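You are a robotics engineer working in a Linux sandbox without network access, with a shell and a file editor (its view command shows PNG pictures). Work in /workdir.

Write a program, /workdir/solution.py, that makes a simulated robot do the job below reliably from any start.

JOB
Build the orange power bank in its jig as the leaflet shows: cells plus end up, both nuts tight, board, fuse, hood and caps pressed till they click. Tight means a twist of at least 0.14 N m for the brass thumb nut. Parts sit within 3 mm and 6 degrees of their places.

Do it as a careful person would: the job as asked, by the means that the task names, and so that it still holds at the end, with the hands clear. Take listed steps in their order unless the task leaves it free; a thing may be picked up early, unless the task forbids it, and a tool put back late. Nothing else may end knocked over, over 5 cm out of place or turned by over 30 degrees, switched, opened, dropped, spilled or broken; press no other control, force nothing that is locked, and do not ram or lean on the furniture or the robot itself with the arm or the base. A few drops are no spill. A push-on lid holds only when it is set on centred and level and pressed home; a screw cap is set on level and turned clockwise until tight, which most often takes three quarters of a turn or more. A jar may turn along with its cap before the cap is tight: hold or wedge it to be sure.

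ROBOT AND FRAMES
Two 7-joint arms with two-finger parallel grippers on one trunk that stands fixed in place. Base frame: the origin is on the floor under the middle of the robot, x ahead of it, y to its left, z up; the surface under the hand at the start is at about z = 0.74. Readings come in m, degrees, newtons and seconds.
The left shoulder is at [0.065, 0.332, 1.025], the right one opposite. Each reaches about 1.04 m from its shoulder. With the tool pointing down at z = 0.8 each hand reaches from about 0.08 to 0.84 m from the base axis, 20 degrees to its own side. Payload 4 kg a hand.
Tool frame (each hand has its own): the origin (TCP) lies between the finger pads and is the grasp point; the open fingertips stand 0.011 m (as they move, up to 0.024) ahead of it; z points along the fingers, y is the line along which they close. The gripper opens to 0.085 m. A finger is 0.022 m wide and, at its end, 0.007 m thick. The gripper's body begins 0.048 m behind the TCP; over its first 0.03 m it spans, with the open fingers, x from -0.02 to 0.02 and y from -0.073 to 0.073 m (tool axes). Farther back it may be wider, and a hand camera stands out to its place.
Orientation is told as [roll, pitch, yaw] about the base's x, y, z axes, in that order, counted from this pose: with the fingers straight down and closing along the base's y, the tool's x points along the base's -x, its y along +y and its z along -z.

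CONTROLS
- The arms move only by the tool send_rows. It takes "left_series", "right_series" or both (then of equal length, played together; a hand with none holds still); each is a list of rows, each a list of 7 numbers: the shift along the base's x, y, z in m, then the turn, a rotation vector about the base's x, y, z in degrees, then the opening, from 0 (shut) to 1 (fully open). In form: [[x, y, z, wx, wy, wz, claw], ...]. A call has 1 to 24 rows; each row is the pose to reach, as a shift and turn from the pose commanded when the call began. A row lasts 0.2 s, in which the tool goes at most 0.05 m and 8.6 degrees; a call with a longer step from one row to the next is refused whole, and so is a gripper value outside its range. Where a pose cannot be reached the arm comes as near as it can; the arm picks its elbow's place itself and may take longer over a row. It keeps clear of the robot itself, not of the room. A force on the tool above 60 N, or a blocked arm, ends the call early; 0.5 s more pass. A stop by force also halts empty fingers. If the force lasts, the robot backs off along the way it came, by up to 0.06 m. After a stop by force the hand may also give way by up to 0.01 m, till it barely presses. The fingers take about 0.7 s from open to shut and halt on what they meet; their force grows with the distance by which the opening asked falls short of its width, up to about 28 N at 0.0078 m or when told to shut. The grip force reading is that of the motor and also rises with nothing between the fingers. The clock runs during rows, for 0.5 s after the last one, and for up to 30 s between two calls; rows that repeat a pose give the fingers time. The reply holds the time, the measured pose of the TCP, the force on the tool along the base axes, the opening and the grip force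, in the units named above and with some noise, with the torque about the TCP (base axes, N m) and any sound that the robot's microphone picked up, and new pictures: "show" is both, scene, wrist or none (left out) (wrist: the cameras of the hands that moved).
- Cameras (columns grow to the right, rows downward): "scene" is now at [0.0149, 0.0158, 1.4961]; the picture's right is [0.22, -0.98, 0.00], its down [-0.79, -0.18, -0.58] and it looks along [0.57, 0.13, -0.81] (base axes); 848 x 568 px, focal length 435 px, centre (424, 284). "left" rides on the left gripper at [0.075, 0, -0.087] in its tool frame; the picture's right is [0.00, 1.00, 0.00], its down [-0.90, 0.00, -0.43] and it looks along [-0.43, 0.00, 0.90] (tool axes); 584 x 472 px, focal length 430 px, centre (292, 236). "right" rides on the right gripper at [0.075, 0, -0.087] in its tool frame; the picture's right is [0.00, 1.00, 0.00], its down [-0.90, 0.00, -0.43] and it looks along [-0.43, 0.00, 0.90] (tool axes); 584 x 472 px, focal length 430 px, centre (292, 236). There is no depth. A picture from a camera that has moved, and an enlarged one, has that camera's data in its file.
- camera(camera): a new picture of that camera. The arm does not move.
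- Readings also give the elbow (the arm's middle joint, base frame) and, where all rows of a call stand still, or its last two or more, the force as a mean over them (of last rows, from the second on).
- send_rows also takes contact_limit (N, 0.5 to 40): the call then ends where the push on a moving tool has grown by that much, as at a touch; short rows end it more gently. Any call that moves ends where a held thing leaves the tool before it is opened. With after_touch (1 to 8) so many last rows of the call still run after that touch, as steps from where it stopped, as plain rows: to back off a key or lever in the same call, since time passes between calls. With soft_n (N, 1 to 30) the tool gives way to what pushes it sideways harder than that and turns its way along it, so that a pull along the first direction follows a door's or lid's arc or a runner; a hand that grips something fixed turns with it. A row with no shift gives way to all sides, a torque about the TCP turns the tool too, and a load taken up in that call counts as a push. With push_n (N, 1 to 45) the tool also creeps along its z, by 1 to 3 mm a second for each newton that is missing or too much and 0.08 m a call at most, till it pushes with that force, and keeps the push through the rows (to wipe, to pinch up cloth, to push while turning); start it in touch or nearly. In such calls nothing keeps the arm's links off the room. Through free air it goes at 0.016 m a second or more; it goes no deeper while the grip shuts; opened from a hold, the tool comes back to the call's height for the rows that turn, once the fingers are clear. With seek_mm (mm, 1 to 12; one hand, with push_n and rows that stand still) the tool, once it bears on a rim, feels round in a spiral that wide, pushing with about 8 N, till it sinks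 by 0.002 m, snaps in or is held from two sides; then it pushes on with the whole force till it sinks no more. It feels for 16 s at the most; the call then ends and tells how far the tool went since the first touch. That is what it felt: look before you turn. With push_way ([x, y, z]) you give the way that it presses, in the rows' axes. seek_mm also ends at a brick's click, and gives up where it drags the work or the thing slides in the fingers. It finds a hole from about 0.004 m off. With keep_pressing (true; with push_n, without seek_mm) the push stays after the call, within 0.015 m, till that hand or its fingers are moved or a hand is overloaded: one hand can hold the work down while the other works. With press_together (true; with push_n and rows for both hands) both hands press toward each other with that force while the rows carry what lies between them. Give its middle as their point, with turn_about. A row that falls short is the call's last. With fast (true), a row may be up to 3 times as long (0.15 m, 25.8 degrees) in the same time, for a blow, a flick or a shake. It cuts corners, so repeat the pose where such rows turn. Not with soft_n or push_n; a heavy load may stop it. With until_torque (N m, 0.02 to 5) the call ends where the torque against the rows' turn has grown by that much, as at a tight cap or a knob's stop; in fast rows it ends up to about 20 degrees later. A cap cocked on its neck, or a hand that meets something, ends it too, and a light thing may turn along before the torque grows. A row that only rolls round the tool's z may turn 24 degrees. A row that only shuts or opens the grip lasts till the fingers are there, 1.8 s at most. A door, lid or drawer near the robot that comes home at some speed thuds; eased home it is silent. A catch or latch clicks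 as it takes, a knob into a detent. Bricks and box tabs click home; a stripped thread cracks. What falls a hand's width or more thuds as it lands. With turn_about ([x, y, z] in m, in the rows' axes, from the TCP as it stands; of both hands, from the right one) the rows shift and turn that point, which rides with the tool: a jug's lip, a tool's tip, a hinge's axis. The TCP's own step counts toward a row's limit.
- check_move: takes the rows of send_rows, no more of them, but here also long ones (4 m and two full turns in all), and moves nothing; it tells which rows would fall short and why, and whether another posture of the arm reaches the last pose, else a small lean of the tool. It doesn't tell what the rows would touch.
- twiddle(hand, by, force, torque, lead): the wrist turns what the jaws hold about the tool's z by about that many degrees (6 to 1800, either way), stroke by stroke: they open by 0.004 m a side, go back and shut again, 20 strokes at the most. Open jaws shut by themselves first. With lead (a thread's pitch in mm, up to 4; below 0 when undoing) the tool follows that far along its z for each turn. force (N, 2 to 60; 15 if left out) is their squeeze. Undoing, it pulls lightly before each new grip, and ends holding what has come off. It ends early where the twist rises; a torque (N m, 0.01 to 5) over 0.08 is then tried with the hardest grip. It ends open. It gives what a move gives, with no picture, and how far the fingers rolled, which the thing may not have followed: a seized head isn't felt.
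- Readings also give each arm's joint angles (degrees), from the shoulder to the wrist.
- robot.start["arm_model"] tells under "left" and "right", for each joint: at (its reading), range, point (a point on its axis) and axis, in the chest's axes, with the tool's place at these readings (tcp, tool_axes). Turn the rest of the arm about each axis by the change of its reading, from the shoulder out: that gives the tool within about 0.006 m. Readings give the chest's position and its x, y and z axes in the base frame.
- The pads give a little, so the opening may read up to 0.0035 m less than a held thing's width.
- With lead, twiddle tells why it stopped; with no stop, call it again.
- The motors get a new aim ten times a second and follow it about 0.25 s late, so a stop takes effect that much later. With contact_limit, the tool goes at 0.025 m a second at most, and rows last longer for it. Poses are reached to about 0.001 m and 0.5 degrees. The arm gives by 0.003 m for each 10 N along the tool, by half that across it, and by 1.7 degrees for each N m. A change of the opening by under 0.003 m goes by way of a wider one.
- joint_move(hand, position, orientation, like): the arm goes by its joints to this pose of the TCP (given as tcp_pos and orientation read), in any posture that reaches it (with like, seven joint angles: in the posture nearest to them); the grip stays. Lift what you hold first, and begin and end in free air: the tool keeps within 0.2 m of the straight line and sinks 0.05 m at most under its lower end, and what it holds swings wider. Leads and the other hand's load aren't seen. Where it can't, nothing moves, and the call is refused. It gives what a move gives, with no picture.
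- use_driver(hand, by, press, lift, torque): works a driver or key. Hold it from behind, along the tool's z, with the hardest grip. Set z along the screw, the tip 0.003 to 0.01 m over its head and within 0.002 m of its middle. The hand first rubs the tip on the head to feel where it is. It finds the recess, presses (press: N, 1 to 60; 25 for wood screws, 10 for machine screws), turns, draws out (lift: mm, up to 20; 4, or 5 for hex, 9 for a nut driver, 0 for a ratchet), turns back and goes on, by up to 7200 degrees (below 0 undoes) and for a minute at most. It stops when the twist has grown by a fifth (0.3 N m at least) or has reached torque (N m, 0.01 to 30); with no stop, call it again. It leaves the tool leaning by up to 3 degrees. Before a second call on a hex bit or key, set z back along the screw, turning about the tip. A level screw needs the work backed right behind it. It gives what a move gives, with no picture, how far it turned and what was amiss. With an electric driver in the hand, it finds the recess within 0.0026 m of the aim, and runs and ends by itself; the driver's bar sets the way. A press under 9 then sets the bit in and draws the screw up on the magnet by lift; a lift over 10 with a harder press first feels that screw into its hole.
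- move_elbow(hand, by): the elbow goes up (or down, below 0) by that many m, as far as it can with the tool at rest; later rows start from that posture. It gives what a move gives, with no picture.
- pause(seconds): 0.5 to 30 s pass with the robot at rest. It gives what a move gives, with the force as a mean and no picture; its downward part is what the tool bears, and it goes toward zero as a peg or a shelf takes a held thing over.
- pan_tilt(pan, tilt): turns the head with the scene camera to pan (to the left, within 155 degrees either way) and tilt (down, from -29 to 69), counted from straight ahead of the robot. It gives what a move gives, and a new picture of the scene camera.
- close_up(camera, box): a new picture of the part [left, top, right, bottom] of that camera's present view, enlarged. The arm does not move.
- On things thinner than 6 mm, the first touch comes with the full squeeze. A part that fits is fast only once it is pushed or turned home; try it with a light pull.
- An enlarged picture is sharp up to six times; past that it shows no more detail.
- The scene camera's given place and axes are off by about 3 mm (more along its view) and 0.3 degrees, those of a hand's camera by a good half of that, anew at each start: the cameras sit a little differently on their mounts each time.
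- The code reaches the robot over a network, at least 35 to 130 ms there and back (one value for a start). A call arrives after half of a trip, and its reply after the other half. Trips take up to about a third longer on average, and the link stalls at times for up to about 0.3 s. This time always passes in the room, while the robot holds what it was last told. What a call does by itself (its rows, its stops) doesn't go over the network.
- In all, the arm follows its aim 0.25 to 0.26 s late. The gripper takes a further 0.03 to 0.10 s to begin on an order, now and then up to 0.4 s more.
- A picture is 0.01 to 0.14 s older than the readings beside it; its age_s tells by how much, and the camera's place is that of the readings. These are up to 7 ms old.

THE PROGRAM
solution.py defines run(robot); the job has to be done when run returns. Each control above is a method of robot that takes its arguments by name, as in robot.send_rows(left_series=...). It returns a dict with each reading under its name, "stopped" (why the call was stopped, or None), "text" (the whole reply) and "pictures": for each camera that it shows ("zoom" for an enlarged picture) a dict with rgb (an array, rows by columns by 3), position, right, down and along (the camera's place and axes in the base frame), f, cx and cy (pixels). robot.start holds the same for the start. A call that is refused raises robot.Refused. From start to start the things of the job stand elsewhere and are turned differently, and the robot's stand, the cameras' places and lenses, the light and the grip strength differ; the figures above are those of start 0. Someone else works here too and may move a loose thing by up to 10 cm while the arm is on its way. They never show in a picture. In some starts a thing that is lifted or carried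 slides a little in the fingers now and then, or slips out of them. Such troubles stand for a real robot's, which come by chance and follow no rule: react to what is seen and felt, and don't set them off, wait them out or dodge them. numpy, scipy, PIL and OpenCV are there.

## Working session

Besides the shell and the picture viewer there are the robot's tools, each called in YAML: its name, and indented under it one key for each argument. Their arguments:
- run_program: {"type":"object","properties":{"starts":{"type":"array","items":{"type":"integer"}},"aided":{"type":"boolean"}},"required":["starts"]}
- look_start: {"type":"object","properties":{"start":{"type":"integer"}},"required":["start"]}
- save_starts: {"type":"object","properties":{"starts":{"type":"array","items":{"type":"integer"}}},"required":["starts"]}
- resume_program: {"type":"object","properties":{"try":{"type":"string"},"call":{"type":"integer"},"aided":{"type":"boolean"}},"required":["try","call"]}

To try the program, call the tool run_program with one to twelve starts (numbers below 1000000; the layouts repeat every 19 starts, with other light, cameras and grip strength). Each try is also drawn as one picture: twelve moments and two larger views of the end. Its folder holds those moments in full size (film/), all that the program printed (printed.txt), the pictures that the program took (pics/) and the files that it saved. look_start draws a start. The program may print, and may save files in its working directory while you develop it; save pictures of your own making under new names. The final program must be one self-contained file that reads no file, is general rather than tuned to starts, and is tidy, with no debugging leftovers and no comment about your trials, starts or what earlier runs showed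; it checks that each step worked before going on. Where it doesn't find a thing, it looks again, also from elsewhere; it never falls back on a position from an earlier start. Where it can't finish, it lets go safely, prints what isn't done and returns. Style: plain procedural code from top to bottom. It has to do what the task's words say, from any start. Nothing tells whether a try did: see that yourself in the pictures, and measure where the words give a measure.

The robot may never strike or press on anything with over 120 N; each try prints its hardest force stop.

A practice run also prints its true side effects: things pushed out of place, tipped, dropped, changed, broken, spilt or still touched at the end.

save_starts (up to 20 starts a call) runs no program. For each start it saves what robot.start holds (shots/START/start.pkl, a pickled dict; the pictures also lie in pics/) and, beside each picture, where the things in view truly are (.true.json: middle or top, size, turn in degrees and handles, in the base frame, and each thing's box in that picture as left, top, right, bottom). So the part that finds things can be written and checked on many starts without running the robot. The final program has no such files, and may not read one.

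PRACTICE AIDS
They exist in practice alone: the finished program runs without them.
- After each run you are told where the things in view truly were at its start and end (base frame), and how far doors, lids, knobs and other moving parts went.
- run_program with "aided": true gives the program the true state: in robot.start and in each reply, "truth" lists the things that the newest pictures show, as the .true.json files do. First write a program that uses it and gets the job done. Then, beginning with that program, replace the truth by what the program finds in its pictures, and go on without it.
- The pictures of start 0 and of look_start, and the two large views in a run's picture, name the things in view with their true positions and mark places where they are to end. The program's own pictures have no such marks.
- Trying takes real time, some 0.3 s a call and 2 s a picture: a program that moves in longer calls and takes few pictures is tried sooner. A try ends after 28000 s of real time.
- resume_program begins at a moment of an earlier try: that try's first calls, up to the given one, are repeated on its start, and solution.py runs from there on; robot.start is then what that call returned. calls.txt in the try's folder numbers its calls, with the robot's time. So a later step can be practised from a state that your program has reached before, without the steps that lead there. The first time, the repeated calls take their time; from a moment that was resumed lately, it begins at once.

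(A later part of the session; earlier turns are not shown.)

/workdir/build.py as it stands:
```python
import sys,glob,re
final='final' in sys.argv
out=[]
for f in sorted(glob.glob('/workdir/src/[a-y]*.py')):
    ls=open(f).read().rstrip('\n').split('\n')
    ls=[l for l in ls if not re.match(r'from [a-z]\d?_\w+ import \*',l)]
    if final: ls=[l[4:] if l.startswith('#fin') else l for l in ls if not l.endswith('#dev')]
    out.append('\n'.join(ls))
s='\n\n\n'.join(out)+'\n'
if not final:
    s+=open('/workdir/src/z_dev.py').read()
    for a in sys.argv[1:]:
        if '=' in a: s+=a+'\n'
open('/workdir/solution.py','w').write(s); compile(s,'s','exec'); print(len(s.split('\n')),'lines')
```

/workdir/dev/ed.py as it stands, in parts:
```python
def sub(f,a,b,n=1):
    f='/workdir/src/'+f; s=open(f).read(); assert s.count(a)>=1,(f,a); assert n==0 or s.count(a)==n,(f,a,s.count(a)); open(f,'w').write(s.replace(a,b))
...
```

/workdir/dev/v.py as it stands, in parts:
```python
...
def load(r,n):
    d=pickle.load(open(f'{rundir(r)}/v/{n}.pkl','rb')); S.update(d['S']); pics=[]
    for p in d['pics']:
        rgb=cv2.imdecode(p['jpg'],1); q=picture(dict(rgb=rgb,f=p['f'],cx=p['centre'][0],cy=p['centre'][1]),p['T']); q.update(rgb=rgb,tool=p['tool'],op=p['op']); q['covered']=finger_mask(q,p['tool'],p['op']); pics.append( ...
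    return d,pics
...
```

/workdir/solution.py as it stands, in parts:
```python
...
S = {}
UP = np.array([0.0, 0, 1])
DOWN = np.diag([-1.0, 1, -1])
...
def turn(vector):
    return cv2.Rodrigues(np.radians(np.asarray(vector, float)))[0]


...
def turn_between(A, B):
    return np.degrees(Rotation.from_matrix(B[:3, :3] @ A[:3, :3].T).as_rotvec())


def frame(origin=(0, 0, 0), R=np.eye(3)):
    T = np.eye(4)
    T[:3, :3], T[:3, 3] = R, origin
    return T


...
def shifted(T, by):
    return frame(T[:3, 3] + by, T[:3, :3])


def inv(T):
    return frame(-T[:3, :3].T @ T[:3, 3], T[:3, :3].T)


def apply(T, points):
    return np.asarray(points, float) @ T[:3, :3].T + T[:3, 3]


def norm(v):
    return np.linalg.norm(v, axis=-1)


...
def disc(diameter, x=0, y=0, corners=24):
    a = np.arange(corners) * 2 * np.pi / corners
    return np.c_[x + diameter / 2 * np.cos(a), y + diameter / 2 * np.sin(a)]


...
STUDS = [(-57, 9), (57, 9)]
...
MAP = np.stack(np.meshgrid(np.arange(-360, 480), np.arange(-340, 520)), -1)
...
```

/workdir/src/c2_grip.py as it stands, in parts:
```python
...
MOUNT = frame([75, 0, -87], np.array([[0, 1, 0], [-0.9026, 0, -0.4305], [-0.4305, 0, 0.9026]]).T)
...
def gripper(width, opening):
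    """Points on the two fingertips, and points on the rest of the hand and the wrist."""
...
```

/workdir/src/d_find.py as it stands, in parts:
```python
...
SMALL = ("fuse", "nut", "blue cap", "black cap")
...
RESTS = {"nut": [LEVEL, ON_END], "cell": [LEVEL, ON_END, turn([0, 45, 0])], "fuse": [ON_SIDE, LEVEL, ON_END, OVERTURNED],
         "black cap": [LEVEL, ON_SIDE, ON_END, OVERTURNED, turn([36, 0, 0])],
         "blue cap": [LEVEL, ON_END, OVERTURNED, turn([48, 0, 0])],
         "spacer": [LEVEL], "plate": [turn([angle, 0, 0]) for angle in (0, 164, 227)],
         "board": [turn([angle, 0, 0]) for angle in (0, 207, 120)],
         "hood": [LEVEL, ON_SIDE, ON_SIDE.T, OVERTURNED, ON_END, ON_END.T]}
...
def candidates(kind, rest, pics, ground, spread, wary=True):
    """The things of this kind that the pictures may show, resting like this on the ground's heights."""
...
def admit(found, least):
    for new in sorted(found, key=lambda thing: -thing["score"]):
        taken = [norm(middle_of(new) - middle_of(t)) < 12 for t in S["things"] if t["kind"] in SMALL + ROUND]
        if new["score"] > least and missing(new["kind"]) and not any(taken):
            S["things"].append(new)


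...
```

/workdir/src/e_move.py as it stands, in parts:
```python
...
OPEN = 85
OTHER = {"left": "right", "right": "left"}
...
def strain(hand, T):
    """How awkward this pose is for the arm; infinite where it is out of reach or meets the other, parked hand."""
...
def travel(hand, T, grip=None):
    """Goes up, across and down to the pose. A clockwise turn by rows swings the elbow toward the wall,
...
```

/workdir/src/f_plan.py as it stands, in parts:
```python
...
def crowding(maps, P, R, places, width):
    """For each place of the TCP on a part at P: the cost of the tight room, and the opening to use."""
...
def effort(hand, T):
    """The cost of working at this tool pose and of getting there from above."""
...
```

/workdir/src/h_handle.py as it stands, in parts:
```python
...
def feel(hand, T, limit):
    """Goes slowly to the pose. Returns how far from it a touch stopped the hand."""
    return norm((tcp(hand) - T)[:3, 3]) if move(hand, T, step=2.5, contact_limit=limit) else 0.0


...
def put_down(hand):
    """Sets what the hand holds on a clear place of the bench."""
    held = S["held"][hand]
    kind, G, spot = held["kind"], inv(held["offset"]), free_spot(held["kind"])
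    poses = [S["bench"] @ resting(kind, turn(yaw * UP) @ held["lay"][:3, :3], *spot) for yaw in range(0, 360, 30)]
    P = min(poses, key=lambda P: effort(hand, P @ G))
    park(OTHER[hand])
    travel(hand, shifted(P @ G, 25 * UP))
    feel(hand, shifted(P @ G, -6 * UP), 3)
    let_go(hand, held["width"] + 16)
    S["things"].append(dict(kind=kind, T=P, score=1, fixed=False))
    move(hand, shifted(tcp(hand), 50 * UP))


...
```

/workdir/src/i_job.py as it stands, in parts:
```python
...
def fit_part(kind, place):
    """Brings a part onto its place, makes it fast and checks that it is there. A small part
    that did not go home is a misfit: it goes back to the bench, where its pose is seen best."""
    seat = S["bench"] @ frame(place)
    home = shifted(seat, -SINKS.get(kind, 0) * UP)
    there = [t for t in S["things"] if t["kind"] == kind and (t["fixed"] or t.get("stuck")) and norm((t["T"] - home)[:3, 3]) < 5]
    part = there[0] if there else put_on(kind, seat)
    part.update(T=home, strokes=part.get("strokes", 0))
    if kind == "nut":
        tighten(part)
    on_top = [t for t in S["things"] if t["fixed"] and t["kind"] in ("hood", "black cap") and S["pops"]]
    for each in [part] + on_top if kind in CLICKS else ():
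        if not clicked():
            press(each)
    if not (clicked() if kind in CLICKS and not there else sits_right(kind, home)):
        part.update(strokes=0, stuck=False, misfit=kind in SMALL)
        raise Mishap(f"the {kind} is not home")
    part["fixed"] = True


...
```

```bash
cd /workdir; python - <<'EOF'
import pickle,glob
s=pickle.load(open(sorted(glob.glob('shots/*/start.pkl'))[0],'rb'))
for j in s['arm_model']['left']['joints'] if 'joints' in s['arm_model']['left'] else s['arm_model']['left'].items(): print(j)
EOF
cat src/d_find.py
```

```text
('at', [68.6, -13.4, 40.56, 123.29, 9.4, 67.2, 147.54])
('range', [[-175.0, 175.0], [-126.0, 126.0], [-175.0, 175.0], [2.0, 145.0], [-175.0, 175.0], [-117.0, 117.0], [-175.0, 175.0]])
('point', [[0.06, 0.33, -0.1284], [0.065, 0.332, 0.0], [0.0531, 0.3797, 0.2047], [0.0323, 0.4196, 0.4103], [0.1914, 0.3108, 0.3306], [0.2737, 0.2582, 0.2896], [0.2738, 0.258, 0.1222]])
('axis', [[0.0, 0.0, -1.0], [0.931, 0.3649, 0.0], [-0.0846, 0.2158, 0.9728], [0.4765, 0.8662, -0.1507], [0.7779, -0.4952, -0.3867], [0.537, 0.8436, -0.0001], [0.0006, -0.0005, -1.0]])
('slides', [False, False, False, False, False, False, False])
('tcp', [0.2738, 0.2579, -0.0199])
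('tool_axes', [[-1.0, 0.0003, -0.0006], [0.0003, 1.0, -0.0005], [0.0006, -0.0005, -1.0]])
from c3_map import *  #dev
# ---------------------------------------------------------------- finding things

# Ranges of lightness and saturation (logarithms against the bench top) and of hue.
COLOURS = {
    "jig": [(-3, -0.55), (0, 0.17), (0, 360)], "hood": [(-1.2, 0.4), (0.45, 2), (75, 97)],
    "cell": [(-1.6, 0.3), (0.2, 2), (175, 218)], "rack": [(-1, -0.3), (0.035, 0.2), (240, 320)],
    "bar": [(-0.6, -0.12), (0.035, 0.16), (250, 320)], "pad": [(-1, 0), (0.5, 2), (15, 55)],
    "plate": [(-1.5, -0.3), (0.4, 2), (15, 48)], "board": [(-1.3, 0.1), (0.2, 2), (240, 288)],
    "spacer": [(0.07, 1), (0, 0.11), (0, 360)], "nut": [(-1.2, 0.7), (0.15, 1.1), (96, 135)],
    "fuse": [(-1, 0.5), (0.35, 2), (99, 130)], "blue cap": [(-1.1, 0.3), (0.22, 2), (238, 280)],
    "black cap": [(-3, -0.85), (0, 0.17), (0, 360)], "bare metal": [(-0.6, -0.08), (0.035, 0.13), (60, 100)]}
COUNT = {"cell": 8, "nut": 2, "black cap": 2}
FIXTURES = ("jig", "rack", "bar", "pad")
SMALL = ("fuse", "nut", "blue cap", "black cap")
ROUND = ("cell", "nut", "blue cap")
MISTAKEN_FOR = {"jig": ("rack", "bar", "black cap"), "rack": ("bar", "black cap"), "bar": ("black cap",),
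                "pad": ("plate",), "hood": ("pad", "plate", "fuse", "nut", "black cap"),
                "cell": ("cell", "nut", "black cap"), "plate": ("fuse", "nut", "black cap"),
                "board": ("blue cap", "black cap")}
# The ways in which a part may come to rest, the usual ones first.
RESTS = {"nut": [LEVEL, ON_END], "cell": [LEVEL, ON_END, turn([0, 45, 0])], "fuse": [ON_SIDE, LEVEL, ON_END, OVERTURNED],
         "black cap": [LEVEL, ON_SIDE, ON_END, OVERTURNED, turn([36, 0, 0])],
         "blue cap": [LEVEL, ON_END, OVERTURNED, turn([48, 0, 0])],
         "spacer": [LEVEL], "plate": [turn([angle, 0, 0]) for angle in (0, 164, 227)],
         "board": [turn([angle, 0, 0]) for angle in (0, 207, 120)],
         "hood": [LEVEL, ON_SIDE, ON_SIDE.T, OVERTURNED, ON_END, ON_END.T]}
USUAL_TILT = {"fuse": (60, 120), "black cap": (0, 120), "hood": (0, 180), "plate": (0, 180)}
STILL = [0.01] * 6
PITCH = 1.5
BENCH = np.stack(np.meshgrid(np.arange(-335, 405, PITCH), np.arange(-315, 235, PITCH)), -1)


def bench_colour(pics):
    pixels = np.vstack([pic["log"][::4, ::4][~pic["covered"][::4, ::4]] for pic in pics])
    low, high = np.percentile(pixels.mean(1), [45, 95])
    return np.median(pixels[(pixels.mean(1) >= low) & (pixels.mean(1) <= high)], 0)


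def coloured(pic, kind, T):
    """The pixels that have the colour of this kind of thing in this pose."""
    colour = "bare metal" if kind == "plate" and tilt(T) > 90 else kind
    if "masks" not in pic:
        log = pic["log"] - S["ground"]
        pixels = log[::4, ::4][~pic["covered"][::4, ::4]]
        bare = (np.ptp(pixels, axis=1) < 0.08) & (np.abs(pixels.mean(1)) < 0.3)
        log -= np.median(pixels[bare], 0) if bare.mean() > 0.1 else 0
        red, green = log[..., 0] - log[..., 1], log[..., 1] - log[..., 2]
        tint = np.dstack([log.mean(2), np.hypot(red, green), (np.degrees(np.arctan2(green, red)) + 30) % 360])
        masks = {name: cv2.inRange(tint, *map(tuple, np.transpose(ranges).tolist())) > 0 for name, ranges in COLOURS.items()}
        masks["nut"] |= tint[..., 0] > 0.33
        pic["masks"] = sum(np.uint16(mask) << i for i, mask in enumerate(masks.values()))
    return pic["masks"] & (1 << list(COLOURS).index(colour)) > 0


def stencil(shape, T):
    """The view from above: the body counts for, its holes and its surroundings against."""
    half = int(shape["size"] / 2 / PITCH) + 6
    body, holes = np.zeros((2, 2 * half + 1, 2 * half + 1), np.uint8)
    cv2.fillConvexPoly(body, cv2.convexHull(np.int32(np.round(apply(T, shape["hulls"][0])[:, :2] / PITCH + half))), 1)
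    marks = shape["marks"] if tilt(T) < 1 and shape is not SHAPES["jig"] else ()
    for outline in (mark[0] for mark in marks if len(mark) == 3):
        ring = outline.mean(0) + 0.8 * (outline - outline.mean(0))
        cv2.fillConvexPoly(holes, np.int32(np.round(ring @ T[:2, :2].T / PITCH + T[:2, 3] / PITCH + half)), 1)
    around = cv2.dilate(body, np.ones((9, 9))) > cv2.dilate(body, np.ones((3, 3)))
    against = around + 3.0 * holes
    return np.float32((body > holes) / (body > holes).sum() - against / against.sum())


def resting(kind, R, x=0.0, y=0.0):
    """The pose, against the bench, of a thing that rests there with this turn."""
    shape = SHAPES[kind]
    return frame([*([x, y] - (R @ shape["middle"])[:2]), -(shape["corners"] @ R[2]).min()], R)


def spots(kind, rest, pics, count, heights, wary=True):
    """The likeliest poses of this kind of thing on these heights, judged by its colour and outline as seen from above.
    A wary search leaves out all things that have patches of that colour, a bold one only the rack with its holes."""
    shape, small = SHAPES[kind], kind in SMALL
    ground = height_at(heights, BENCH)
    points = apply(S["bench"], np.dstack([BENCH, ground + apply(resting(kind, rest), shape["hulls"][0])[:, 2].max()]))
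    total, most, seen = np.zeros((3, *ground.shape), np.float32)
    for pic in pics:
        blind = pic["covered"].copy()
        for thing in S["things"]:
            alike = kind in MISTAKEN_FOR.get(thing["kind"], ())
            if alike and (wary or thing["kind"] == "rack") or thing["kind"] in SMALL:
                blind |= silhouette(pic, SHAPES[thing["kind"]], thing["T"], 2)
        uv = project(pic, points)
        shown = in_view(pic, uv) & (sample(np.float32(blind), uv) == 0)
        layer = sample(np.float32(coloured(pic, kind, rest)), uv) * shown
        if small:
            _, label, stats, _ = cv2.connectedComponentsWithStats(np.uint8(layer > 0.5))
            layer[stats[label, cv2.CC_STAT_AREA] * PITCH ** 2 > 1300] = 0
        total, most, seen = total + layer, np.maximum(most, layer), seen + shown
    plan = total / np.maximum(seen, 1)
    plan = (plan + most) / 2 if small else plan
    yaws = [0] if kind in ROUND and rest is LEVEL else np.arange(0, 180, 30 if small else 7.5)
    poses = [resting(kind, turn(yaw * UP) @ rest) for yaw in yaws]
    scores = np.array([cv2.filter2D(plan, -1, stencil(shape, T)) for T in poses])
    best, found = scores.max(0), []
    floor = max(0.17, 0.35 * best.max())
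    while len(found) < count and best.max() > floor:
        at = np.unravel_index(best.argmax(), best.shape)
        found.append(S["bench"] @ shifted(poses[scores[:, at[0], at[1]].argmax()], [*BENCH[at], ground[at]]))
        best[norm(BENCH - BENCH[at]) < min(shape["size"] / 3, 40) + 6 * small - 9 * (kind == "cell")] = 0
    return found


def match(kind, T, pics):
    """How well the colours in the pictures bear out this pose, from 0 to 1."""
    shape, shared, joint = SHAPES[kind], 0, 30
    for pic in pics:
        mask, body, rim = coloured(pic, kind, T), silhouette(pic, shape, T), silhouette(pic, shape, T, 4)
        shared += (mask & body & ~pic["covered"]).sum()
        joint += ((mask & rim | body) & ~pic["covered"]).sum()
    return shared / joint


def rise(kind, T):
    return apply(on_bench(T), SHAPES[kind]["corners"])[:, 2].min()


def lifted(kind, T):
    """The pose, raised if it reaches into the bench."""
    return shifted(T, -min(rise(kind, T), 0) * UP)


def all_ways(kind, X, rests=None):
    """The poses in which a part whose middle is at X may have come to rest."""
    turns = []
    for rest in RESTS[kind][:rests]:
        span = 360 if abs(rest[2, 2]) < 0.99 else 1 if kind in ROUND else 180 if kind in SMALL else 360
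        turns += [turn(yaw * UP) @ rest for yaw in range(0, span, 30 if kind in SMALL else 15)]
    return [lifted(kind, frame(X - R @ SHAPES[kind]["middle"], R)) for R in turns]


def variants(kind, T, rests=None):
    """The poses that a thing may have which, seen from afar, seems to have this one."""
    middle = apply(T, SHAPES[kind]["middle"])
    if kind in SMALL:
        return all_ways(kind, middle, rests)
    alike = kind in FIXTURES or kind == "cell" and tilt(T) < 20
    return [T] if alike else [T, frame(middle) @ spun(180) @ shifted(T, -middle)]


def levelled(kind, T, pics):
    """Sets a thing down on the bench, or at least level, unless the pictures speak against that."""
    shape = SHAPES[kind]
    axis, middle = np.abs(T[2, :3]).argmax(), apply(T, shape["middle"])
    lean = np.degrees(np.cross(T[:3, axis] * np.sign(T[2, axis]), UP))
    flat = frame(middle, turn(lean)) @ shifted(T, -middle)
    share, height = fit(shape, T, pics, [0.7], STILL)[1], rise(kind, flat)
    options = [(shifted(flat, -height * UP), 0.2)] * int(height < (1.5 if kind == "cell" else 3.5)) + [(flat, 2)]
    for guess, leeway in options if norm(lean) < (16 if kind in SMALL + ROUND else 9) else ():
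        P = fit(shape, guess, pics, (1.5, 1, 0.7), (2, 2, leeway, 0.01, 0.01, 10))[0]
        if fit(shape, P, pics, [0.7], STILL)[1] > 0.8 * share:
            return lifted(kind, P)
    return T if kind in SMALL else lifted(kind, T)


def shows_plus(T, pic):
    """Tells whether the end that is on top in this pose of a cell bears the plus pole's button."""
    rings = apply(T, [np.c_[disc(diameter), np.full(24, 64.5)] for diameter in np.arange(4, 11.5, 0.5)])
    return np.median(np.ptp(sample(pic["log"], project(pic, rings)).mean(2), axis=0)) > 0.09


def likelihood(kind, T):
    """Speaks against a pose that is unusual or reaches into the bench."""
    least, most = USUAL_TILT.get(kind, (0, 40))
    sunk = np.clip(-rise(kind, T) - 1, 0, 2.5) if kind in SMALL else 0
    return (1 if least <= tilt(T) <= most else 0.86) * (1 - 0.1 * sunk)


def settle(kind, guesses, pics, reach, spread):
    """Fits all guesses roughly and the better ones closely; returns the best pose and its score."""
    shape, results = SHAPES[kind], []
    rough = [(*fit(shape, T, pics, (reach, reach * 0.6, reach * 0.35), spread), T) for T in guesses]
    reaches = [r for r in (5, 3, 2, 1.5, 1, 0.7) if r < max(reach * 0.4, 1.1)]
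    for T, _, guess in sorted(rough, key=lambda r: -r[1])[:6]:
        T, share = fit(shape, T, pics, reaches, spread, guess)
        results.append((T, share * match(kind, T, pics) ** (1 if kind in SMALL else 0.5) * likelihood(kind, T)))
    return max(results, key=lambda r: r[1])


def best_views(kind, T, pics, heights, count=4):
    """The pictures that show this place best. Seen from straight above, brass only glares."""
    X, rated = apply(T, SHAPES[kind]["middle"]), []
    for pic in pics:
        uv, eye = project(pic, X), pic["T"][:3, 3]
        if in_view(pic, uv, 12 if kind in SMALL else -20):
            column, row = np.clip(np.int32(uv), 0, np.array(pic["covered"].shape[::-1]) - 1)
            hindered = pic["covered"][row, column] or sight_blocked(heights, X, eye)
            glares = kind == "nut" and angle_between(eye - X, UP) < 14
            if not (hindered and kind in SMALL):
                rated.append((norm(uv - pic["centre"]) / pic["f"] + hindered + 2 * glares, pic))
    rated.sort(key=lambda r: r[0])
    return [pic for i, (cost, pic) in enumerate(rated[:count]) if cost < 2 or i == 0]


def missing(kind):
    return COUNT.get(kind, 1) - sum(thing["kind"] == kind for thing in S["things"])


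def forget(thing):
    S["things"] = [other for other in S["things"] if other is not thing]


def loose(kind=None):
    return [thing for thing in S["things"] if not thing["fixed"] and kind in (None, thing["kind"])]


def candidates(kind, rest, pics, ground, spread, wary=True):
    """The things of this kind that the pictures may show, resting like this on the ground's heights."""
    found, heights = [], relief(room=False)
    for seed in spots(kind, rest, pics, missing(kind) + 3, ground, wary) if missing(kind) else ():
        views = best_views(kind, seed, pics, heights, 3 if kind in SMALL else 4)
        guesses = variants(kind, seed, 2 if kind in ("fuse", "black cap") else 1)
        T, score = settle(kind, guesses, views, 4 if kind in SMALL + ROUND else 12, spread)
        doubts = sum(kind == other and norm(T[:3, 3] - X) < 12 for other, X in S["mistaken"])
        found.append(dict(kind=kind, T=T, score=score * 0.6 ** doubts * (0.7 if len(views) < 2 else 1), fixed=kind in FIXTURES))
        S.setdefault("dbg", []).append((kind, T, score, match(kind, T, views)))  #dev
    return found


def admit(found, least):
    for new in sorted(found, key=lambda thing: -thing["score"]):
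        taken = [norm(middle_of(new) - middle_of(t)) < 12 for t in S["things"] if t["kind"] in SMALL + ROUND]
        if new["score"] > least and missing(new["kind"]) and not any(taken):
            S["things"].append(new)


def take_stock(pics):
    """Drops the known things that have gone, and adds the missing ones that the pictures show:
    first the large ones as they usually stand, then those that have tumbled, then the small ones."""
    for thing in loose():
        views = best_views(thing["kind"], thing["T"], pics, relief(thing, room=False))
        if len(views) > 1 and max(match(thing["kind"], thing["T"], [pic]) for pic in views) < 0.2:
            forget(thing)
    bare, standing = np.zeros(MAP.shape[:2]), (20, 20, 1, 1, 1, 20)
    for kind in ("hood", "cell", "rack", "bar", "pad", "plate", "board", "spacer"):
        admit(candidates(kind, LEVEL, pics, bare, standing if kind in FIXTURES + ("hood", "cell") else (20, 20, 5, 6, 6, 20)), 0.2)
    for kind in filter(missing, ("hood", "cell", "plate", "board", "spacer")):
        grounds = bare, widened(relief(room=False), int(SHAPES[kind]["size"] / 8))
        admit([new for rest in RESTS[kind] for ground in grounds for new in candidates(kind, rest, pics, ground, [15] * 6)], 0.15)
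    heights = relief(room=False)
    for wary, least in ((True, 0.3), (False, 0.33), (True, 0.12)):
        admit([new for kind in SMALL for new in candidates(kind, RESTS[kind][0], pics, heights, standing, wary)], least)


def calibrate(pics, jig, doubt):
    """Finds how a hand's camera sits on its mount, and the jig's pose, from the cell pockets."""
    pockets = make_shape([(rect(1, 1), 0, 1, None)], SHAPES["jig"]["marks"])
    starts = [shifted(jig, doubt * np.array([x, y, 0])) for x in (-1, 0, 1) for y in (-1, 0, 1)]
    jig = max((fit(pockets, T, pics, (6, 4, 3), (20, 20, 1, 0.01, 0.01, 5)) for T in starts), key=lambda r: r[1])[0]
    jig = frame([*jig[:2, 3], starts[0][2, 3]]) @ spun(heading(jig[:, 0]))
    spread = np.array([2, 2, 2, 0.2, 0.2, 0.2, 5, 5, 0.5, 1e-3, 1e-3, 2, 0.2])

    def nudge(x):
        return frame(x[:3], turn(x[3:6]))

    def misfit(x):
        errors = []
        for pic, e in found:
            uv = project({**pic, "T": pic["T"] @ nudge(x)}, apply(jig @ nudge(x[6:]), pockets["point"][e["index"]]))
            error = ((uv - e["uv"]) * e["normal"]).sum(1) / e["scale"] + x[12]
            errors.append(error / np.hypot(1, 3 * error / reach) * np.sqrt(e["weight"] / e["length"]))
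        return np.concatenate([*errors, x / spread])

    x = np.zeros(13)
    for reach in (4, 3, 2, 1.5, 1, 0.7):
        found = [(pic, e) for pic in pics
                 if (e := find_edges(pockets, jig @ nudge(x[6:]), {**pic, "T": pic["T"] @ nudge(x)}, reach))]
        x = least_squares(misfit, x, x_scale=spread).x
    S["cal"] = x  #dev
    pics = [{**pic, "T": pic["T"] @ nudge(x)} for pic in pics]
    return nudge(x), jig @ nudge(x[6:]), fit(pockets, jig @ nudge(x[6:]), pics, [1], STILL)[1]
```

```bash
cd /workdir; cat src/a_geom.py src/b_shapes.py src/c2_grip.py src/c3_map.py src/c_fit.py
```

```text
"""Build the orange power bank in its jig.

Lengths are in mm and angles in degrees. A pose is a 4 x 4 matrix. The jig and the parts have
their x axis along the long side, y toward the back and z up. The left hand does all the fitting;
the right hand fetches what lies too far off and turns upright what lies on its side.
"""
from collections import namedtuple
from contextlib import suppress
from functools import lru_cache
from itertools import islice, product

import cv2
import numpy as np
from scipy.optimize import least_squares
from scipy.spatial.distance import cdist
from scipy.spatial.transform import Rotation

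S = {}
UP = np.array([0.0, 0, 1])
DOWN = np.diag([-1.0, 1, -1])


# ---------------------------------------------------------------- geometry

def turn(vector):
    return cv2.Rodrigues(np.radians(np.asarray(vector, float)))[0]


LEVEL, ON_SIDE, ON_END, OVERTURNED = np.eye(3), turn([90, 0, 0]), turn([0, 90, 0]), turn([180, 0, 0])


def turn_between(A, B):
    return np.degrees(Rotation.from_matrix(B[:3, :3] @ A[:3, :3].T).as_rotvec())


def frame(origin=(0, 0, 0), R=np.eye(3)):
    T = np.eye(4)
    T[:3, :3], T[:3, 3] = R, origin
    return T


def spun(angle):
    return frame(R=turn(angle * UP))


def shifted(T, by):
    return frame(T[:3, 3] + by, T[:3, :3])


def inv(T):
    return frame(-T[:3, :3].T @ T[:3, 3], T[:3, :3].T)


def apply(T, points):
    return np.asarray(points, float) @ T[:3, :3].T + T[:3, 3]


def norm(v):
    return np.linalg.norm(v, axis=-1)


def unit(v):
    return v / (norm(v)[..., None] + 1e-12)


def angle_between(a, b):
    return np.degrees(np.arccos(np.clip(unit(a) @ unit(b), -1, 1)))


def heading(v):
    return np.degrees(np.arctan2(v[1], v[0]))


def tilt(T):
    return angle_between(T[:3, 2], UP)


def disc(diameter, x=0, y=0, corners=24):
    a = np.arange(corners) * 2 * np.pi / corners
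    return np.c_[x + diameter / 2 * np.cos(a), y + diameter / 2 * np.sin(a)]


def rect(length, width, x=0, y=0, r=0):
    arc = np.radians([0, 30, 60, 90] if r else [45])
    return np.array([(x + sx * (length / 2 - r) + r * np.cos(a + i * np.pi / 2),
                      y + sy * (width / 2 - r) + r * np.sin(a + i * np.pi / 2))
                     for i, (sx, sy) in enumerate([(1, 1), (-1, 1), (-1, -1), (1, -1)]) for a in arc])


from a_geom import *  #dev
# ---------------------------------------------------------------- shapes

def make_shape(solids, marks=(), step=2.0):
    """A solid is (outline, bottom, top, shade that is stronger inside it than around it).
    A mark is (outline, height, shade that is stronger around it than inside), and for a face other
    than the top one also the turn that takes it there."""
    edges, hulls, planes = [], [], []

    def add_edge(a, b, face, other_face, outward, key, is_mark):
        n = max(1, round(norm(b - a) / step))
        for s in (np.arange(n) + 0.5) / n:
            edges.append((a + s * (b - a), unit(b - a), face, other_face, outward, key, is_mark, norm(b - a) / n))

    for outline, bottom, top, key in solids:
        low, high = (np.c_[outline, np.full(len(outline), z)] for z in (bottom, top))
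        side = unit(np.cross(np.roll(low, -1, 0) - low, UP))
        hulls.append(np.r_[low, high])
        planes.append((np.r_[side, [UP, -UP]], np.r_[(side * low).sum(1), top, -bottom]))
        for i in range(len(low) if key else 0):
            add_edge(high[i - 1], high[i], side[i - 1], UP, side[i - 1] + UP, key, False)
            add_edge(low[i - 1], low[i], side[i - 1], -UP, side[i - 1] - UP, key, False)
            add_edge(low[i], high[i], side[i - 1], side[i], side[i - 1] + side[i], key, False)
    for outline, z, key, *face in marks:
        R = face[0] if face else LEVEL
        ring = np.c_[outline, np.full(len(outline), z)] @ R.T
        for a, b in zip(ring, np.roll(ring, -1, 0)):
            add_edge(a, b, R[:, 2], -R[:, 2], np.cross(R[:, 2], b - a), key, True)
    names = "point", "tangent", "face", "other_face", "outward", "key", "is_mark", "length"
    shape = {name: np.array(column) for name, column in zip(names, zip(*edges))}
    corners = np.vstack(hulls)
    shape.update(solids=solids, marks=marks, hulls=hulls, planes=planes, corners=corners,
                 middle=(corners.min(0) + corners.max(0)) / 2, size=norm(np.ptp(corners, axis=0)))
    return shape


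POCKETS = [(x, y) for y in (12, -12) for x in (-36, -12, 12, 36)]
STUDS = [(-57, 9), (57, 9)]
PEGS = [(-34, 8), (34, 8)]
PORTS = [(-24, -8), (24, -8)]

SHAPES = {
    "jig": make_shape(
        [(rect(144, 58, r=5), 0, 42, "dark"), (rect(139, 53, r=3), 42, 48, "dark"),
         (rect(180, 88, r=4), 0, 4, "dark"), (rect(157, 70.5), 4, 13, None)]
        + [(disc(12.5, *p, 8), 48, 62, None) for p in STUDS] + [(disc(5, *p, 8), 62, 82.5, None) for p in STUDS],
        [(disc(19.5, *p), 48, "light") for p in POCKETS]),
    "rack": make_shape([(rect(150, 74, r=4), 0, 20, "dark")], step=3),
    "bar": make_shape([(rect(160, 26, r=3), 0, 11, "dark")], step=3),
    "pad": make_shape([(rect(118, 55, r=4), 0, 8, "red")], step=3),
    "cell": make_shape([(disc(18.3), 0, 64.5, "teal")], [(disc(14), 64.5, "teal")]),
    "spacer": make_shape(
        [(rect(132, 49, r=4), 0, 11, "light")],
        [(disc(19.5, *p), 11, "light") for p in POCKETS] + [(disc(6.4, *p), 11, "light") for p in STUDS]),
    "plate": make_shape(
        [(rect(132, 46, r=3), 0, 1.6, "red"), (rect(30, 14, 0, -7), 1.6, 9, "not red")]
        + [(disc(8, *p, 6), 1.6, 10, None) for p in PEGS] + [(disc(4, *p, 6), 10, 15.5, None) for p in PEGS],
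        [(disc(6.4, *p), 1.6, "red") for p in STUDS] + [(disc(6.4, x, -y), 0, "red", OVERTURNED) for x, y in STUDS]),
    "nut": make_shape([(disc(19.6), 0, 10, "yellow")], [(disc(6.6), 10, "any")], 1.5),
    "board": make_shape(
        [(rect(84, 40, r=2), 0, 1.6, "blue"), (rect(23, 9, 0, 11), 1.6, 6.5, "not blue"),
         (rect(8, 8, 0, -8), 1.6, 6, "not blue"), (disc(4, 0, -8, 6), 6, 15, None)]
        + [(rect(14, 6.8, *p), 1.6, 16.6, "not blue") for p in PORTS],
        [(disc(5.2, *p), 1.6, "blue") for p in PEGS] + [(disc(5.2, x, -y), 0, "blue", OVERTURNED) for x, y in PEGS], 1.5),
    "fuse": make_shape(
        [(rect(19, 5.5), 0, 11.5, "yellow")] + [(rect(4.4, 0.8, x), -4.5, 0, "any") for x in (-4.6, 4.6)], step=1),
    "hood": make_shape(
        [(rect(144, 58, r=5), 0, 63, "orange")],
        [(rect(12.6, 5.6, *p), 63, "light") for p in PORTS] + [(disc(8.5, 0, -8), 63, "light")]
        + [(rect(70, 10, 0, 30), 29, "orange", ON_SIDE), (rect(140, 54, r=3), 0, "light", OVERTURNED)]),
    "black cap": make_shape([(rect(19, 12, r=3.3), 0, 7.4, "dark"), (rect(11.6, 3.2), -4, 0, "dark")], step=1),
    "blue cap": make_shape([(disc(14), 0, 7.5, "blue"), (disc(7.2, corners=12), -3.8, 0, "blue")], step=1),
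}


from c_fit import *  #dev
# ---------------------------------------------------------------- the gripper

MOUNT = frame([75, 0, -87], np.array([[0, 1, 0], [-0.9026, 0, -0.4305], [-0.4305, 0, 0.9026]]).T)


def fingertip(width):
    """How far the fingertips stand ahead of the TCP at this opening."""
    return np.sqrt(57.5 ** 2 - (width / 2 - 5.5) ** 2) - 33


def lattice(x, y, z):
    return np.stack(np.meshgrid(x, y, z), -1).reshape(-1, 3)


def finger(width, opening):
    """Points on the pad, its backing and the links of one finger, between two openings."""
    tip, y = fingertip(width), opening / 2
    across = np.linspace(width / 2, y + 6.5, 2 + int((opening - width + 13) / 8))
    along, back = np.linspace(-11, 11, 7), tip - np.r_[3, 7, 12, 19, 28]
    pad = np.r_[lattice(along, across, [tip]), lattice([-11, 11], across, back), lattice(along[1:-1], across[:1], back)]
    backing = lattice([-7, -2.5, 2.5, 7], [y + 10, y + 13.5], [tip - 6, tip - 14, tip - 24])
    links = np.r_[lattice([-20, -10, 0, 10, 20], [width / 2, y + 8, y + 16], [tip - 38, tip - 48]),
                  lattice([-12, 0, 12], [y + 24], [tip - 34]), lattice([-14, 0, 14], [y + 33], [tip - 45])]
    return pad, backing, links


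@lru_cache
def gripper(width, opening):
    """Points on the two fingertips, and points on the rest of the hand and the wrist."""
    pad, backing, links = finger(width, opening)
    half = np.r_[links, lattice([-16, 0, 16], np.linspace(opening / 2 + 33, 64 + opening / 8, 3)[1:], [-52, -66, -85]),
                 lattice([-20, -7, 7, 20], [0, 12, 24], [-48]), lattice([60, 72, 85, 97], [0, 12, 24], [-68, -113]),
                 lattice([97], [0, 12, 24], [-83, -98]), lattice([-28, -41, -54], [0, 12, 24], [-68, -120])]
    rings = [np.c_[disc(d, corners=16), np.full(16, z)] for d, z in ((76, -72), (80, -110), (90, -160), (96, -230), (110, -310))]
    tips = np.r_[pad, backing]
    return np.r_[tips, tips * (1, -1, 1)], np.vstack([half, half * (1, -1, 1), *rings])


def finger_mask(pic, tool, opening):
    """Where the hand's own fingers stand in its camera's picture."""
    mask = np.zeros(pic["log"].shape[:2], np.uint8)
    pad, backing, links = finger(opening, opening)
    for piece in (np.r_[pad, pad - 12 * UP], np.r_[backing, links, links - 20 * UP]):
        for side in (1, -1):
            outline = cv2.convexHull(np.int32(np.clip(project(pic, apply(tool, piece * (1, side, 1))), -9000, 9000)))
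            cv2.fillConvexPoly(mask, outline, 1)
            cv2.polylines(mask, [outline], True, 1, int(pic["f"] / 60))
    return mask > 0


from c2_grip import *  #dev
# ---------------------------------------------------------------- the bench as a map of heights

WALL = -335
LEAFLET_SLOPE = np.tan(np.radians(60))
MAP = np.stack(np.meshgrid(np.arange(-360, 480), np.arange(-340, 520)), -1)


def on_bench(T):
    return inv(S["bench"]) @ T


def middle_of(thing):
    return apply(thing["T"], SHAPES[thing["kind"]]["middle"])


def corners_of(thing):
    return apply(on_bench(thing["T"]), SHAPES[thing["kind"]]["corners"])


def leaflet_foot():
    """The leaflet leans back from a line that lies behind all the things on the bench."""
    return max([205] + [(corners_of(thing) @ [0, 1, -1 / LEAFLET_SLOPE]).max() + 3 for thing in S["things"]])


def relief(*without, room=True):
    """The heights of the known things, mm by mm, and with room those of the wall and the leaflet."""
    heights = np.zeros(MAP.shape[:2], np.float32)
    if room:
        heights[:] = np.where(MAP[..., 0] < WALL, 2000, np.maximum(MAP[..., 1] - leaflet_foot(), 0) * LEAFLET_SLOPE)
    for thing in (thing for thing in S["things"] if all(thing is not other for other in without)):
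        shape, T = SHAPES[thing["kind"]], on_bench(thing["T"])
        for hull, (normals, offsets) in zip(shape["hulls"], shape["planes"]):
            outline = np.maximum(np.int32(apply(T, hull)[:, :2] - MAP[0, 0]), 0)
            window = np.s_[outline[:, 1].min():outline[:, 1].max() + 2, outline[:, 0].min():outline[:, 0].max() + 2]
            normals = normals @ T[:3, :3].T + 1e-9
            z = (offsets + normals @ T[:3, 3] - MAP[window] @ normals[:, :2].T) / normals[:, 2]
            top, bottom = z[..., normals[:, 2] > 0].min(-1), z[..., normals[:, 2] < 0].max(-1)
            heights[window] = np.maximum(heights[window], np.where(top > bottom, top, 0))
    return heights


def widened(heights, by):
    return cv2.dilate(heights, cv2.getStructuringElement(cv2.MORPH_ELLIPSE, (2 * by + 1, 2 * by + 1)))


def height_at(heights, points):
    x, y = (np.clip(np.int32(points[..., i] + (0.5 - MAP[0, 0, i])), 0, MAP.shape[1 - i] - 1) for i in (0, 1))
    return heights[y, x]


def gap(heights, points):
    """How far the points, given against the bench, stay above the heights."""
    return (points[..., 2] - height_at(heights, points)).min(-1)


def sight_blocked(heights, X, eye):
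    return gap(heights, apply(inv(S["bench"]), X + np.arange(10, 150, 3)[:, None] * unit(eye - X))) < 0

from b_shapes import *  #dev
# ---------------------------------------------------------------- fitting shapes to pictures

SHADES = {"light": (0.33, 0.33, 0.33), "dark": (-0.33, -0.33, -0.33), "any": (0.33, 0.33, 0.33),
          "teal": (-1, 0.8, 0.2), "red": (1, -0.7, -0.3), "not red": (-1, 0.7, 0.3), "blue": (-1, 0, 1),
          "not blue": (1, 0, -1), "yellow": (0.5, 0.5, -1), "orange": (1, 0, -1)}


def project(pic, points):
    d = apply(inv(pic["T"]), points)
    return d[..., :2] / np.maximum(d[..., 2:], 1) * pic["f"] + pic["centre"]


def in_view(pic, uv, border=4):
    return ((uv > border) & (uv < np.array(pic["log"].shape[1::-1]) - border)).all(-1)


def sample(image, uv):
    uv = (uv - 0.5).astype(np.float32)
    return cv2.remap(image, uv[..., 0], uv[..., 1], cv2.INTER_LINEAR, borderMode=cv2.BORDER_REPLICATE)


def hidden(shape, T, points, eye, grow=-0.15):
    """Tells for each point whether the shape lies between it and the eye."""
    points, eye = apply(inv(T), points), apply(inv(T), eye)
    hit = np.zeros(len(points), bool)
    for normals, offsets in shape["planes"]:
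        t = (offsets + grow - points @ normals.T) / ((rate := (eye - points) @ normals.T) + 1e-9)
        hit |= np.maximum(np.where(rate < 0, t, 0).max(1), 0) < np.where(rate >= 0, t, 1).min(1)
    return hit


def silhouette(pic, shape, T, grow=0.0):
    mask = np.zeros(pic["log"].shape[:2], np.uint8)
    for hull in shape["hulls"]:
        outline = cv2.convexHull(np.int32(project(pic, apply(T, hull))))
        cv2.fillConvexPoly(mask, outline, 1)
        width = 2 * grow * pic["f"] / norm(apply(T, hull.mean(0)) - pic["T"][:3, 3])
        cv2.polylines(mask, [outline], True, 1, int(np.clip(width, 1, 200)))
    return mask > 0


def find_edges(shape, T, pic, reach):
    """Looks across the shape's visible outline, as far as reach, for the picture's edges."""
    eye = pic["T"][:3, 3]
    to_eye = unit(apply(inv(T), eye) - shape["point"])
    a, b = (to_eye * shape["face"]).sum(1), (to_eye * shape["other_face"]).sum(1)
    i = np.flatnonzero(np.where(shape["is_mark"], a > 0.3, a * b < 0))
    X = apply(T, shape["point"][i])
    uv = project(pic, X)
    seen = in_view(pic, uv) & ~hidden(shape, T, X, eye)
    if not shape["marks"] and len(set(shape["key"])) == 1:  # A shape of one colour shows no edges against itself.
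        seen &= ~hidden(shape, T, X, 2 * apply(T, shape["middle"]) - eye)
    seen[seen] = ~pic["covered"][tuple(np.int32(uv[seen]).T[::-1])]
    i, X, uv = i[seen], X[seen], uv[seen]
    if len(i) < 3:
        return None
    tangent = shape["tangent"][i] @ T[:3, :3].T
    across = np.cross(unit(X - eye), tangent)
    length = shape["length"][i] * norm(across)
    across = unit(across) * np.sign((across * (shape["outward"][i] @ T[:3, :3].T)).sum(1))[:, None]
    normal = unit((across @ pic["T"][:3, :3])[:, :2])
    scale = ((project(pic, X + 0.1 * across) - uv) * normal).sum(1) * 10 + 1e-6
    span = max(reach * scale.mean(), 2.5)
    pitch = max(span / 16, 0.5)
    gap = int(np.ceil(max(1.5, 0.15 * scale.mean()) / pitch))
    steps = np.arange(-round(span / pitch) - gap, round(span / pitch) + gap + 1) * pitch
    line, aside = uv[:, None] + steps[:, None] * normal[:, None], normal[:, None, ::-1] * (1.5, -1.5)
    colours = sum(sample(pic["log"], line + s * aside) for s in (-1, 0, 1)) / 3
    keys = np.where((shape["key"][i] == "red") & (to_eye[i, 2] < 0), "any", shape["key"][i])  # The plate is bare metal below.
    profile = (colours * np.array([SHADES[key] for key in keys])[:, None]).sum(2)
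    drop, at = profile[:, :-2 * gap] - profile[:, 2 * gap:], steps[gap:-gap]
    drop = np.where((keys == "any")[:, None], np.abs(drop), drop)
    best = np.argmax(np.minimum(drop, 0.3 + 0.3 * drop) * np.exp(-0.7 * (at / span) ** 2), 1)
    near = np.clip(best[:, None] + np.arange(-gap, gap + 1), 0, len(at) - 1)
    mass = np.take_along_axis(drop, near, 1)
    strength = mass.max(1)
    mass = np.maximum(mass - 0.5 * strength[:, None], 1e-6)
    offset = (mass * at[near]).sum(1) / mass.sum(1)
    return dict(index=i, X=X, across=across, error=offset / scale, scale=scale, length=length, normal=normal,
                uv=uv + offset[:, None] * normal, weight=length * np.clip(strength / 0.1 - 0.4, 0, 1))


def fit(shape, T, pics, reaches, spread=(30, 30, 30, 30, 30, 30), guess=None, axes=np.eye(3)):
    """Draws the pose onto the edges in the pictures. The spread tells how far it is likely to be
    shifted along and turned about the axes from the guess. Returns the pose and the share of
    the outline that was found."""
    guess = T if guess is None else guess
    basis = np.kron(np.eye(2), axes)
    prior = basis @ np.diag(1 / np.square(spread)) @ basis.T
    for reach in reaches:
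        found = [e for pic in pics if (e := find_edges(shape, T, pic, reach))]
        if not found:
            return T, 0.0
        e = {key: np.concatenate([each[key] for each in found]) for key in found[0]}
        centre = apply(T, shape["middle"])
        J = np.c_[e["across"], np.radians(np.cross(e["X"] - centre, e["across"]))]
        drift = np.r_[centre - apply(guess, shape["middle"]), turn_between(guess, T)]
        noise, rest = np.maximum(reach / 4, 0.35 / e["scale"]), e["error"] / 2
        for _ in range(4):
            w = e["weight"] / (noise ** 2 + rest ** 2) / 10
            step = np.linalg.solve(J.T * w @ J + prior, J.T * w @ e["error"] - prior @ drift)
            rest = e["error"] - J @ step
        T = frame(centre + step[:3], turn(step[3:])) @ shifted(T, -centre)
    agreed = e["weight"] * np.exp(-(rest / (reach / 2 + 0.7 / e["scale"])) ** 2)
    return T, agreed.sum() / (e["length"].sum() + 10)
```

```bash
cd /workdir; python build.py final; python -m pyflakes solution.py 2>&1 | head; grep -n "dev\|dbg\|#fin\|open(\|print(" solution.py; echo; grep -n "#" solution.py | grep -v "# ------"; echo; awk 'length>130{n++} length>m{m=length} END{print n, m}' solution.py; python - <<'EOF'
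import ast,re
src=open('/workdir/solution.py').read()
t=ast.parse(src)
names=[n.name for n in t.body if isinstance(n,(ast.FunctionDef,ast.ClassDef))]
for n in t.body:
    if isinstance(n,ast.Assign):
        for x in ast.walk(n.targets[0]):
            if isinstance(x,ast.Name): names.append(x.id)
for n in names:
    c=len(re.findall(r'\b'+n+r'\b',src))
    if c<2: print('unused',n)
print(len(names),len(set(names)))
# unused locals / args
for f in ast.walk(t):
    if isinstance(f,ast.FunctionDef):
        st={x.id for x in ast.walk(f) if isinstance(x,ast.Name) and isinstance(x.ctx,ast.Store)}|{a.arg for a in f.args.args}
        ld={x.id for x in ast.walk(f) if isinstance(x,ast.Name) and isinstance(x.ctx,ast.Load)}
        if st-ld-{'_'}: print(f.name,st-ld)
EOF
grep -n -B2 -A1 '^$' solution.py | awk 'END{print NR}'; python - <<'EOF'
import re
s=open('/workdir/solution.py').read()
print([s[:m.start()].count('\n')+1 for m in re.finditer(r'\n{4,}',s)])
EOF
```

```text
1660 lines
python3.13: No module named pyflakes
1629:        print(f"Trouble: {trouble}.")
1659:    print("Not done: " + ", ".join(kind for kind, _ in dict.fromkeys(steps)) + "." if steps else "The power bank is built.")

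323:    if not shape["marks"] and len(set(shape["key"])) == 1:  # A shape of one colour shows no edges against itself.
341:    keys = np.where((shape["key"][i] == "red") & (to_eye[i, 2] < 0), "any", shape["key"][i])  # The plate is bare metal below.
382:# Ranges of lightness and saturation (logarithms against the bench top) and of hue.
399:# The ways in which a part may come to rest, the usual ones first.
896:# A pair of faces that may be gripped: the middle and the size of the box between them, the turn that takes the
897:# y axis to the closing axis, the height on the part that the fingers stay above, and the least cover by the pads.
911:# Further grips that only serve to lift a large part that has tumbled.
922:# In the handover of a small part the giving fingers stay below the first height on it, the taking ones above the second.
1114:# A large part that scores less than this is looked at from all sides.
1464:# The leaflet's steps: each part, and where in the jig its bottom is when the fingers let go of it.
1465:# The first nut comes up twice, since the second one draws the plate further down.
1469:# How far above that height a part first meets something if it is off its place, and how far it sinks afterwards.
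1473:# The parts that click, and the spot on each where a finger may press.

5 137
unused run
183 183
857
[]
```

```bash
cd /workdir; awk 'length>128{print NR": "$0}' solution.py; cat dev/ed.py
```

```text
197:     rings = [np.c_[disc(d, corners=16), np.full(16, z)] for d, z in ((76, -72), (80, -110), (90, -160), (96, -230), (110, -310))]
619:         admit(candidates(kind, LEVEL, pics, bare, standing if kind in FIXTURES + ("hood", "cell") else (20, 20, 5, 6, 6, 20)), 0.2)
622:         admit([new for rest in RESTS[kind] for ground in grounds for new in candidates(kind, rest, pics, ground, [15] * 6)], 0.15)
756:         rows = [[*(T[:3, 3] - A[:3, 3]) / 1000, *turn_between(A, T), S["grip"][hand] / OPEN] for T in poses[first + 1:first + 17]]
972:         tips, body = (np.float32(apply(P, places)[:, None] + points @ (P[:3, :3] @ R).T) for points in gripper(width, width + slack))
1035:         costs, openings = zip(*(crowding(maps, shifted(P, rise * UP), G[:3, :3], G[None, :3, 3], held["width"]) for rise in (0, 2.5)))
1099:             options += [(cost + effort(hand, T) + strain(hand, shifted(T, shift)), hand, T, shift) for hand in OTHER if cost < np.inf]
1225:     spread = (8, 8, 8, 3, 3, 20) if kind in ("cell", "nut") else (8, 8, 8, 20, 20, 20) if kind in SMALL else (10, 10, 5, 6, 6, 20)
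1359:     views = [frame(X + (210 + shape["size"] / 2) * R[:, 2], R @ turn(roll * UP) @ DOWN) @ inv(MOUNT) for R in sides for roll in (0, 180)]
1467:          + [("nut", (*p, 80)) for p in STUDS + STUDS[:1]] + [("board", (0, 0, 83)), ("fuse", (0, 11, 89.5)), ("hood", (0, 0, 42))]
1608:     there = [t for t in S["things"] if t["kind"] == kind and (t["fixed"] or t.get("stuck")) and norm((t["T"] - home)[:3, 3]) < 5]
def sub(f,a,b,n=1):
    f='/workdir/src/'+f; s=open(f).read(); assert s.count(a)>=1,(f,a); assert n==0 or s.count(a)==n,(f,a,s.count(a)); open(f,'w').write(s.replace(a,b))
def between(f,a,b,new):
    f='/workdir/src/'+f; s=open(f).read(); i=s.index(a); j=s.index(b,i+1) if b else len(s); open(f,'w').write(s[:i]+new+s[j:])
```

```bash
cd /workdir/dev; cp -r ../src /tmp/src_044; cat > /tmp/e60.py <<'EOF'
from ed import *
sub('c2_grip.py','''    rings = [np.c_[disc(d, corners=16), np.full(16, z)] for d, z in ((76, -72), (80, -110), (90, -160), (96, -230), (110, -310))]
''','''    rings = [np.c_[disc(diameter, corners=16), np.full(16, z)]
             for diameter, z in ((76, -72), (80, -110), (90, -160), (96, -230), (110, -310))]
''')
sub('d_find.py','''    bare, standing = np.zeros(MAP.shape[:2]), (20, 20, 1, 1, 1, 20)
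''','''    bare, standing, lying, tumbled = np.zeros(MAP.shape[:2]), (20, 20, 1, 1, 1, 20), (20, 20, 5, 6, 6, 20), [15] * 6
''')
sub('d_find.py','''else (20, 20, 5, 6, 6, 20)), 0.2)''','''else lying), 0.2)''')
sub('d_find.py','''        admit([new for rest in RESTS[kind] for ground in grounds for new in candidates(kind, rest, pics, ground, [15] * 6)], 0.15)
''','''        admit([new for rest, ground in product(RESTS[kind], grounds)
               for new in candidates(kind, rest, pics, ground, tumbled)], 0.15)
''')
sub('e_move.py','''        rows = [[*(T[:3, 3] - A[:3, 3]) / 1000, *turn_between(A, T), S["grip"][hand] / OPEN] for T in poses[first + 1:first + 17]]
''','''        rows = [[*(T - A)[:3, 3] / 1000, *turn_between(A, T), S["grip"][hand] / OPEN] for T in poses[first + 1:first + 17]]
''')
sub('f_plan.py','''        tips, body = (np.float32(apply(P, places)[:, None] + points @ (P[:3, :3] @ R).T) for points in gripper(width, width + slack))
''','''        tips, body = (np.float32(apply(P, places)[:, None] + points @ (P[:3, :3] @ R).T)
                      for points in gripper(width, width + slack))
''')
sub('f_plan.py','''        costs, openings = zip(*(crowding(maps, shifted(P, rise * UP), G[:3, :3], G[None, :3, 3], held["width"]) for rise in (0, 2.5)))
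''','''        costs, openings = zip(*(crowding(maps, shifted(P, above * UP), G[:3, :3], G[None, :3, 3], held["width"])
                                for above in (0, 2.5)))
''')
sub('f_plan.py','''            options += [(cost + effort(hand, T) + strain(hand, shifted(T, shift)), hand, T, shift) for hand in OTHER if cost < np.inf]
''','''            options += [(cost + effort(hand, T) + strain(hand, shifted(T, shift)), hand, T, shift)
                        for hand in OTHER if cost < np.inf]
''')
sub('g_survey.py','''    spread = (8, 8, 8, 3, 3, 20) if kind in ("cell", "nut") else (8, 8, 8, 20, 20, 20) if kind in SMALL else (10, 10, 5, 6, 6, 20)
''','''    spread = ((8, 8, 8, 3, 3, 20) if kind in ("cell", "nut") else
              (8, 8, 8, 20, 20, 20) if kind in SMALL else (10, 10, 5, 6, 6, 20))
''')
sub('h_handle.py','''    views = [frame(X + (210 + shape["size"] / 2) * R[:, 2], R @ turn(roll * UP) @ DOWN) @ inv(MOUNT) for R in sides for roll in (0, 180)]
''','''    views = [frame(X + (210 + shape["size"] / 2) * R[:, 2], R @ turn(roll * UP) @ DOWN) @ inv(MOUNT)
             for R, roll in product(sides, (0, 180))]
''')
sub('h_handle.py','''    travel(hand, shifted(P @ G, 25 * UP))
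    feel(''','''    S["failed grips"].append(P @ G)
    travel(hand, shifted(P @ G, 25 * UP))
    S["failed grips"].pop()
    feel(''')
sub('i_job.py','''         + [("nut", (*p, 80)) for p in STUDS + STUDS[:1]] + [("board", (0, 0, 83)), ("fuse", (0, 11, 89.5)), ("hood", (0, 0, 42))]
''','''         + [("nut", (*p, 80)) for p in STUDS + STUDS[:1]]
         + [("board", (0, 0, 83)), ("fuse", (0, 11, 89.5)), ("hood", (0, 0, 42))]
''')
sub('i_job.py','''    there = [t for t in S["things"] if t["kind"] == kind and (t["fixed"] or t.get("stuck")) and norm((t["T"] - home)[:3, 3]) < 5]
''','''    there = [thing for thing in S["things"]
             if thing["kind"] == kind and (thing["fixed"] or thing.get("stuck")) and norm((thing["T"] - home)[:3, 3]) < 5]
''')
sub('i_job.py','''    on_top = [t for t in S["things"] if t["fixed"] and t["kind"] in ("hood", "black cap") and S["pops"]]
''','''    on_top = [thing for thing in S["things"] if thing["fixed"] and thing["kind"] in ("hood", "black cap") and S["pops"]]
''')
EOF
PYTHONPATH=. python /tmp/e60.py; cd ..; python build.py final; awk 'length>128{print NR": "$0}' solution.py; tail -42 solution.py; cp solution.py /tmp/final_1.py
```

```text
1671 lines
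        part.update(strokes=0, stuck=False, misfit=kind in SMALL)
        raise Mishap(f"the {kind} is not home")
    part["fixed"] = True


def attempt(step, *arguments):
    """Runs a step and tells whether it went through."""
    try:
        step(*arguments)
        return True
    except (Mishap, S["robot"].Refused) as trouble:
        print(f"Trouble: {trouble}.")
        return False


def empty_hands():
    for hand in list(S["held"]):
        put_down(hand)


def start_up():
    swing("right", PARKED["right"])
    move("left", frame([330, 270, 1030], tcp("left")[:3, :3]))
    swing("left", PARKED["left"])
    find_jig()
    sweep()


def run(robot):
    S.update({"robot": robot, "reply": robot.start, "grip": dict(left=OPEN, right=OPEN), "held": {}, "mount": {},
              "snaps": 0, "pops": 0, "things": [], "sweeps": 0, "mistaken": [], "places to check": [], "failed grips": []})
    steps = list(STEPS)
    if attempt(start_up):
        failures = 0
        while steps and failures < 8:
            if attempt(empty_hands) and attempt(fit_part, *steps[0]):
                steps, failures, S["failed grips"] = steps[1:], 0, []
            else:
                failures += 1
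    for step, *arguments in ([empty_hands], [park, "right"], [park, "left"]) if S["things"] else ():
        attempt(step, *arguments)
    print("Not done: " + ", ".join(kind for kind, _ in dict.fromkeys(steps)) + "." if steps else "The power bank is built.")
```

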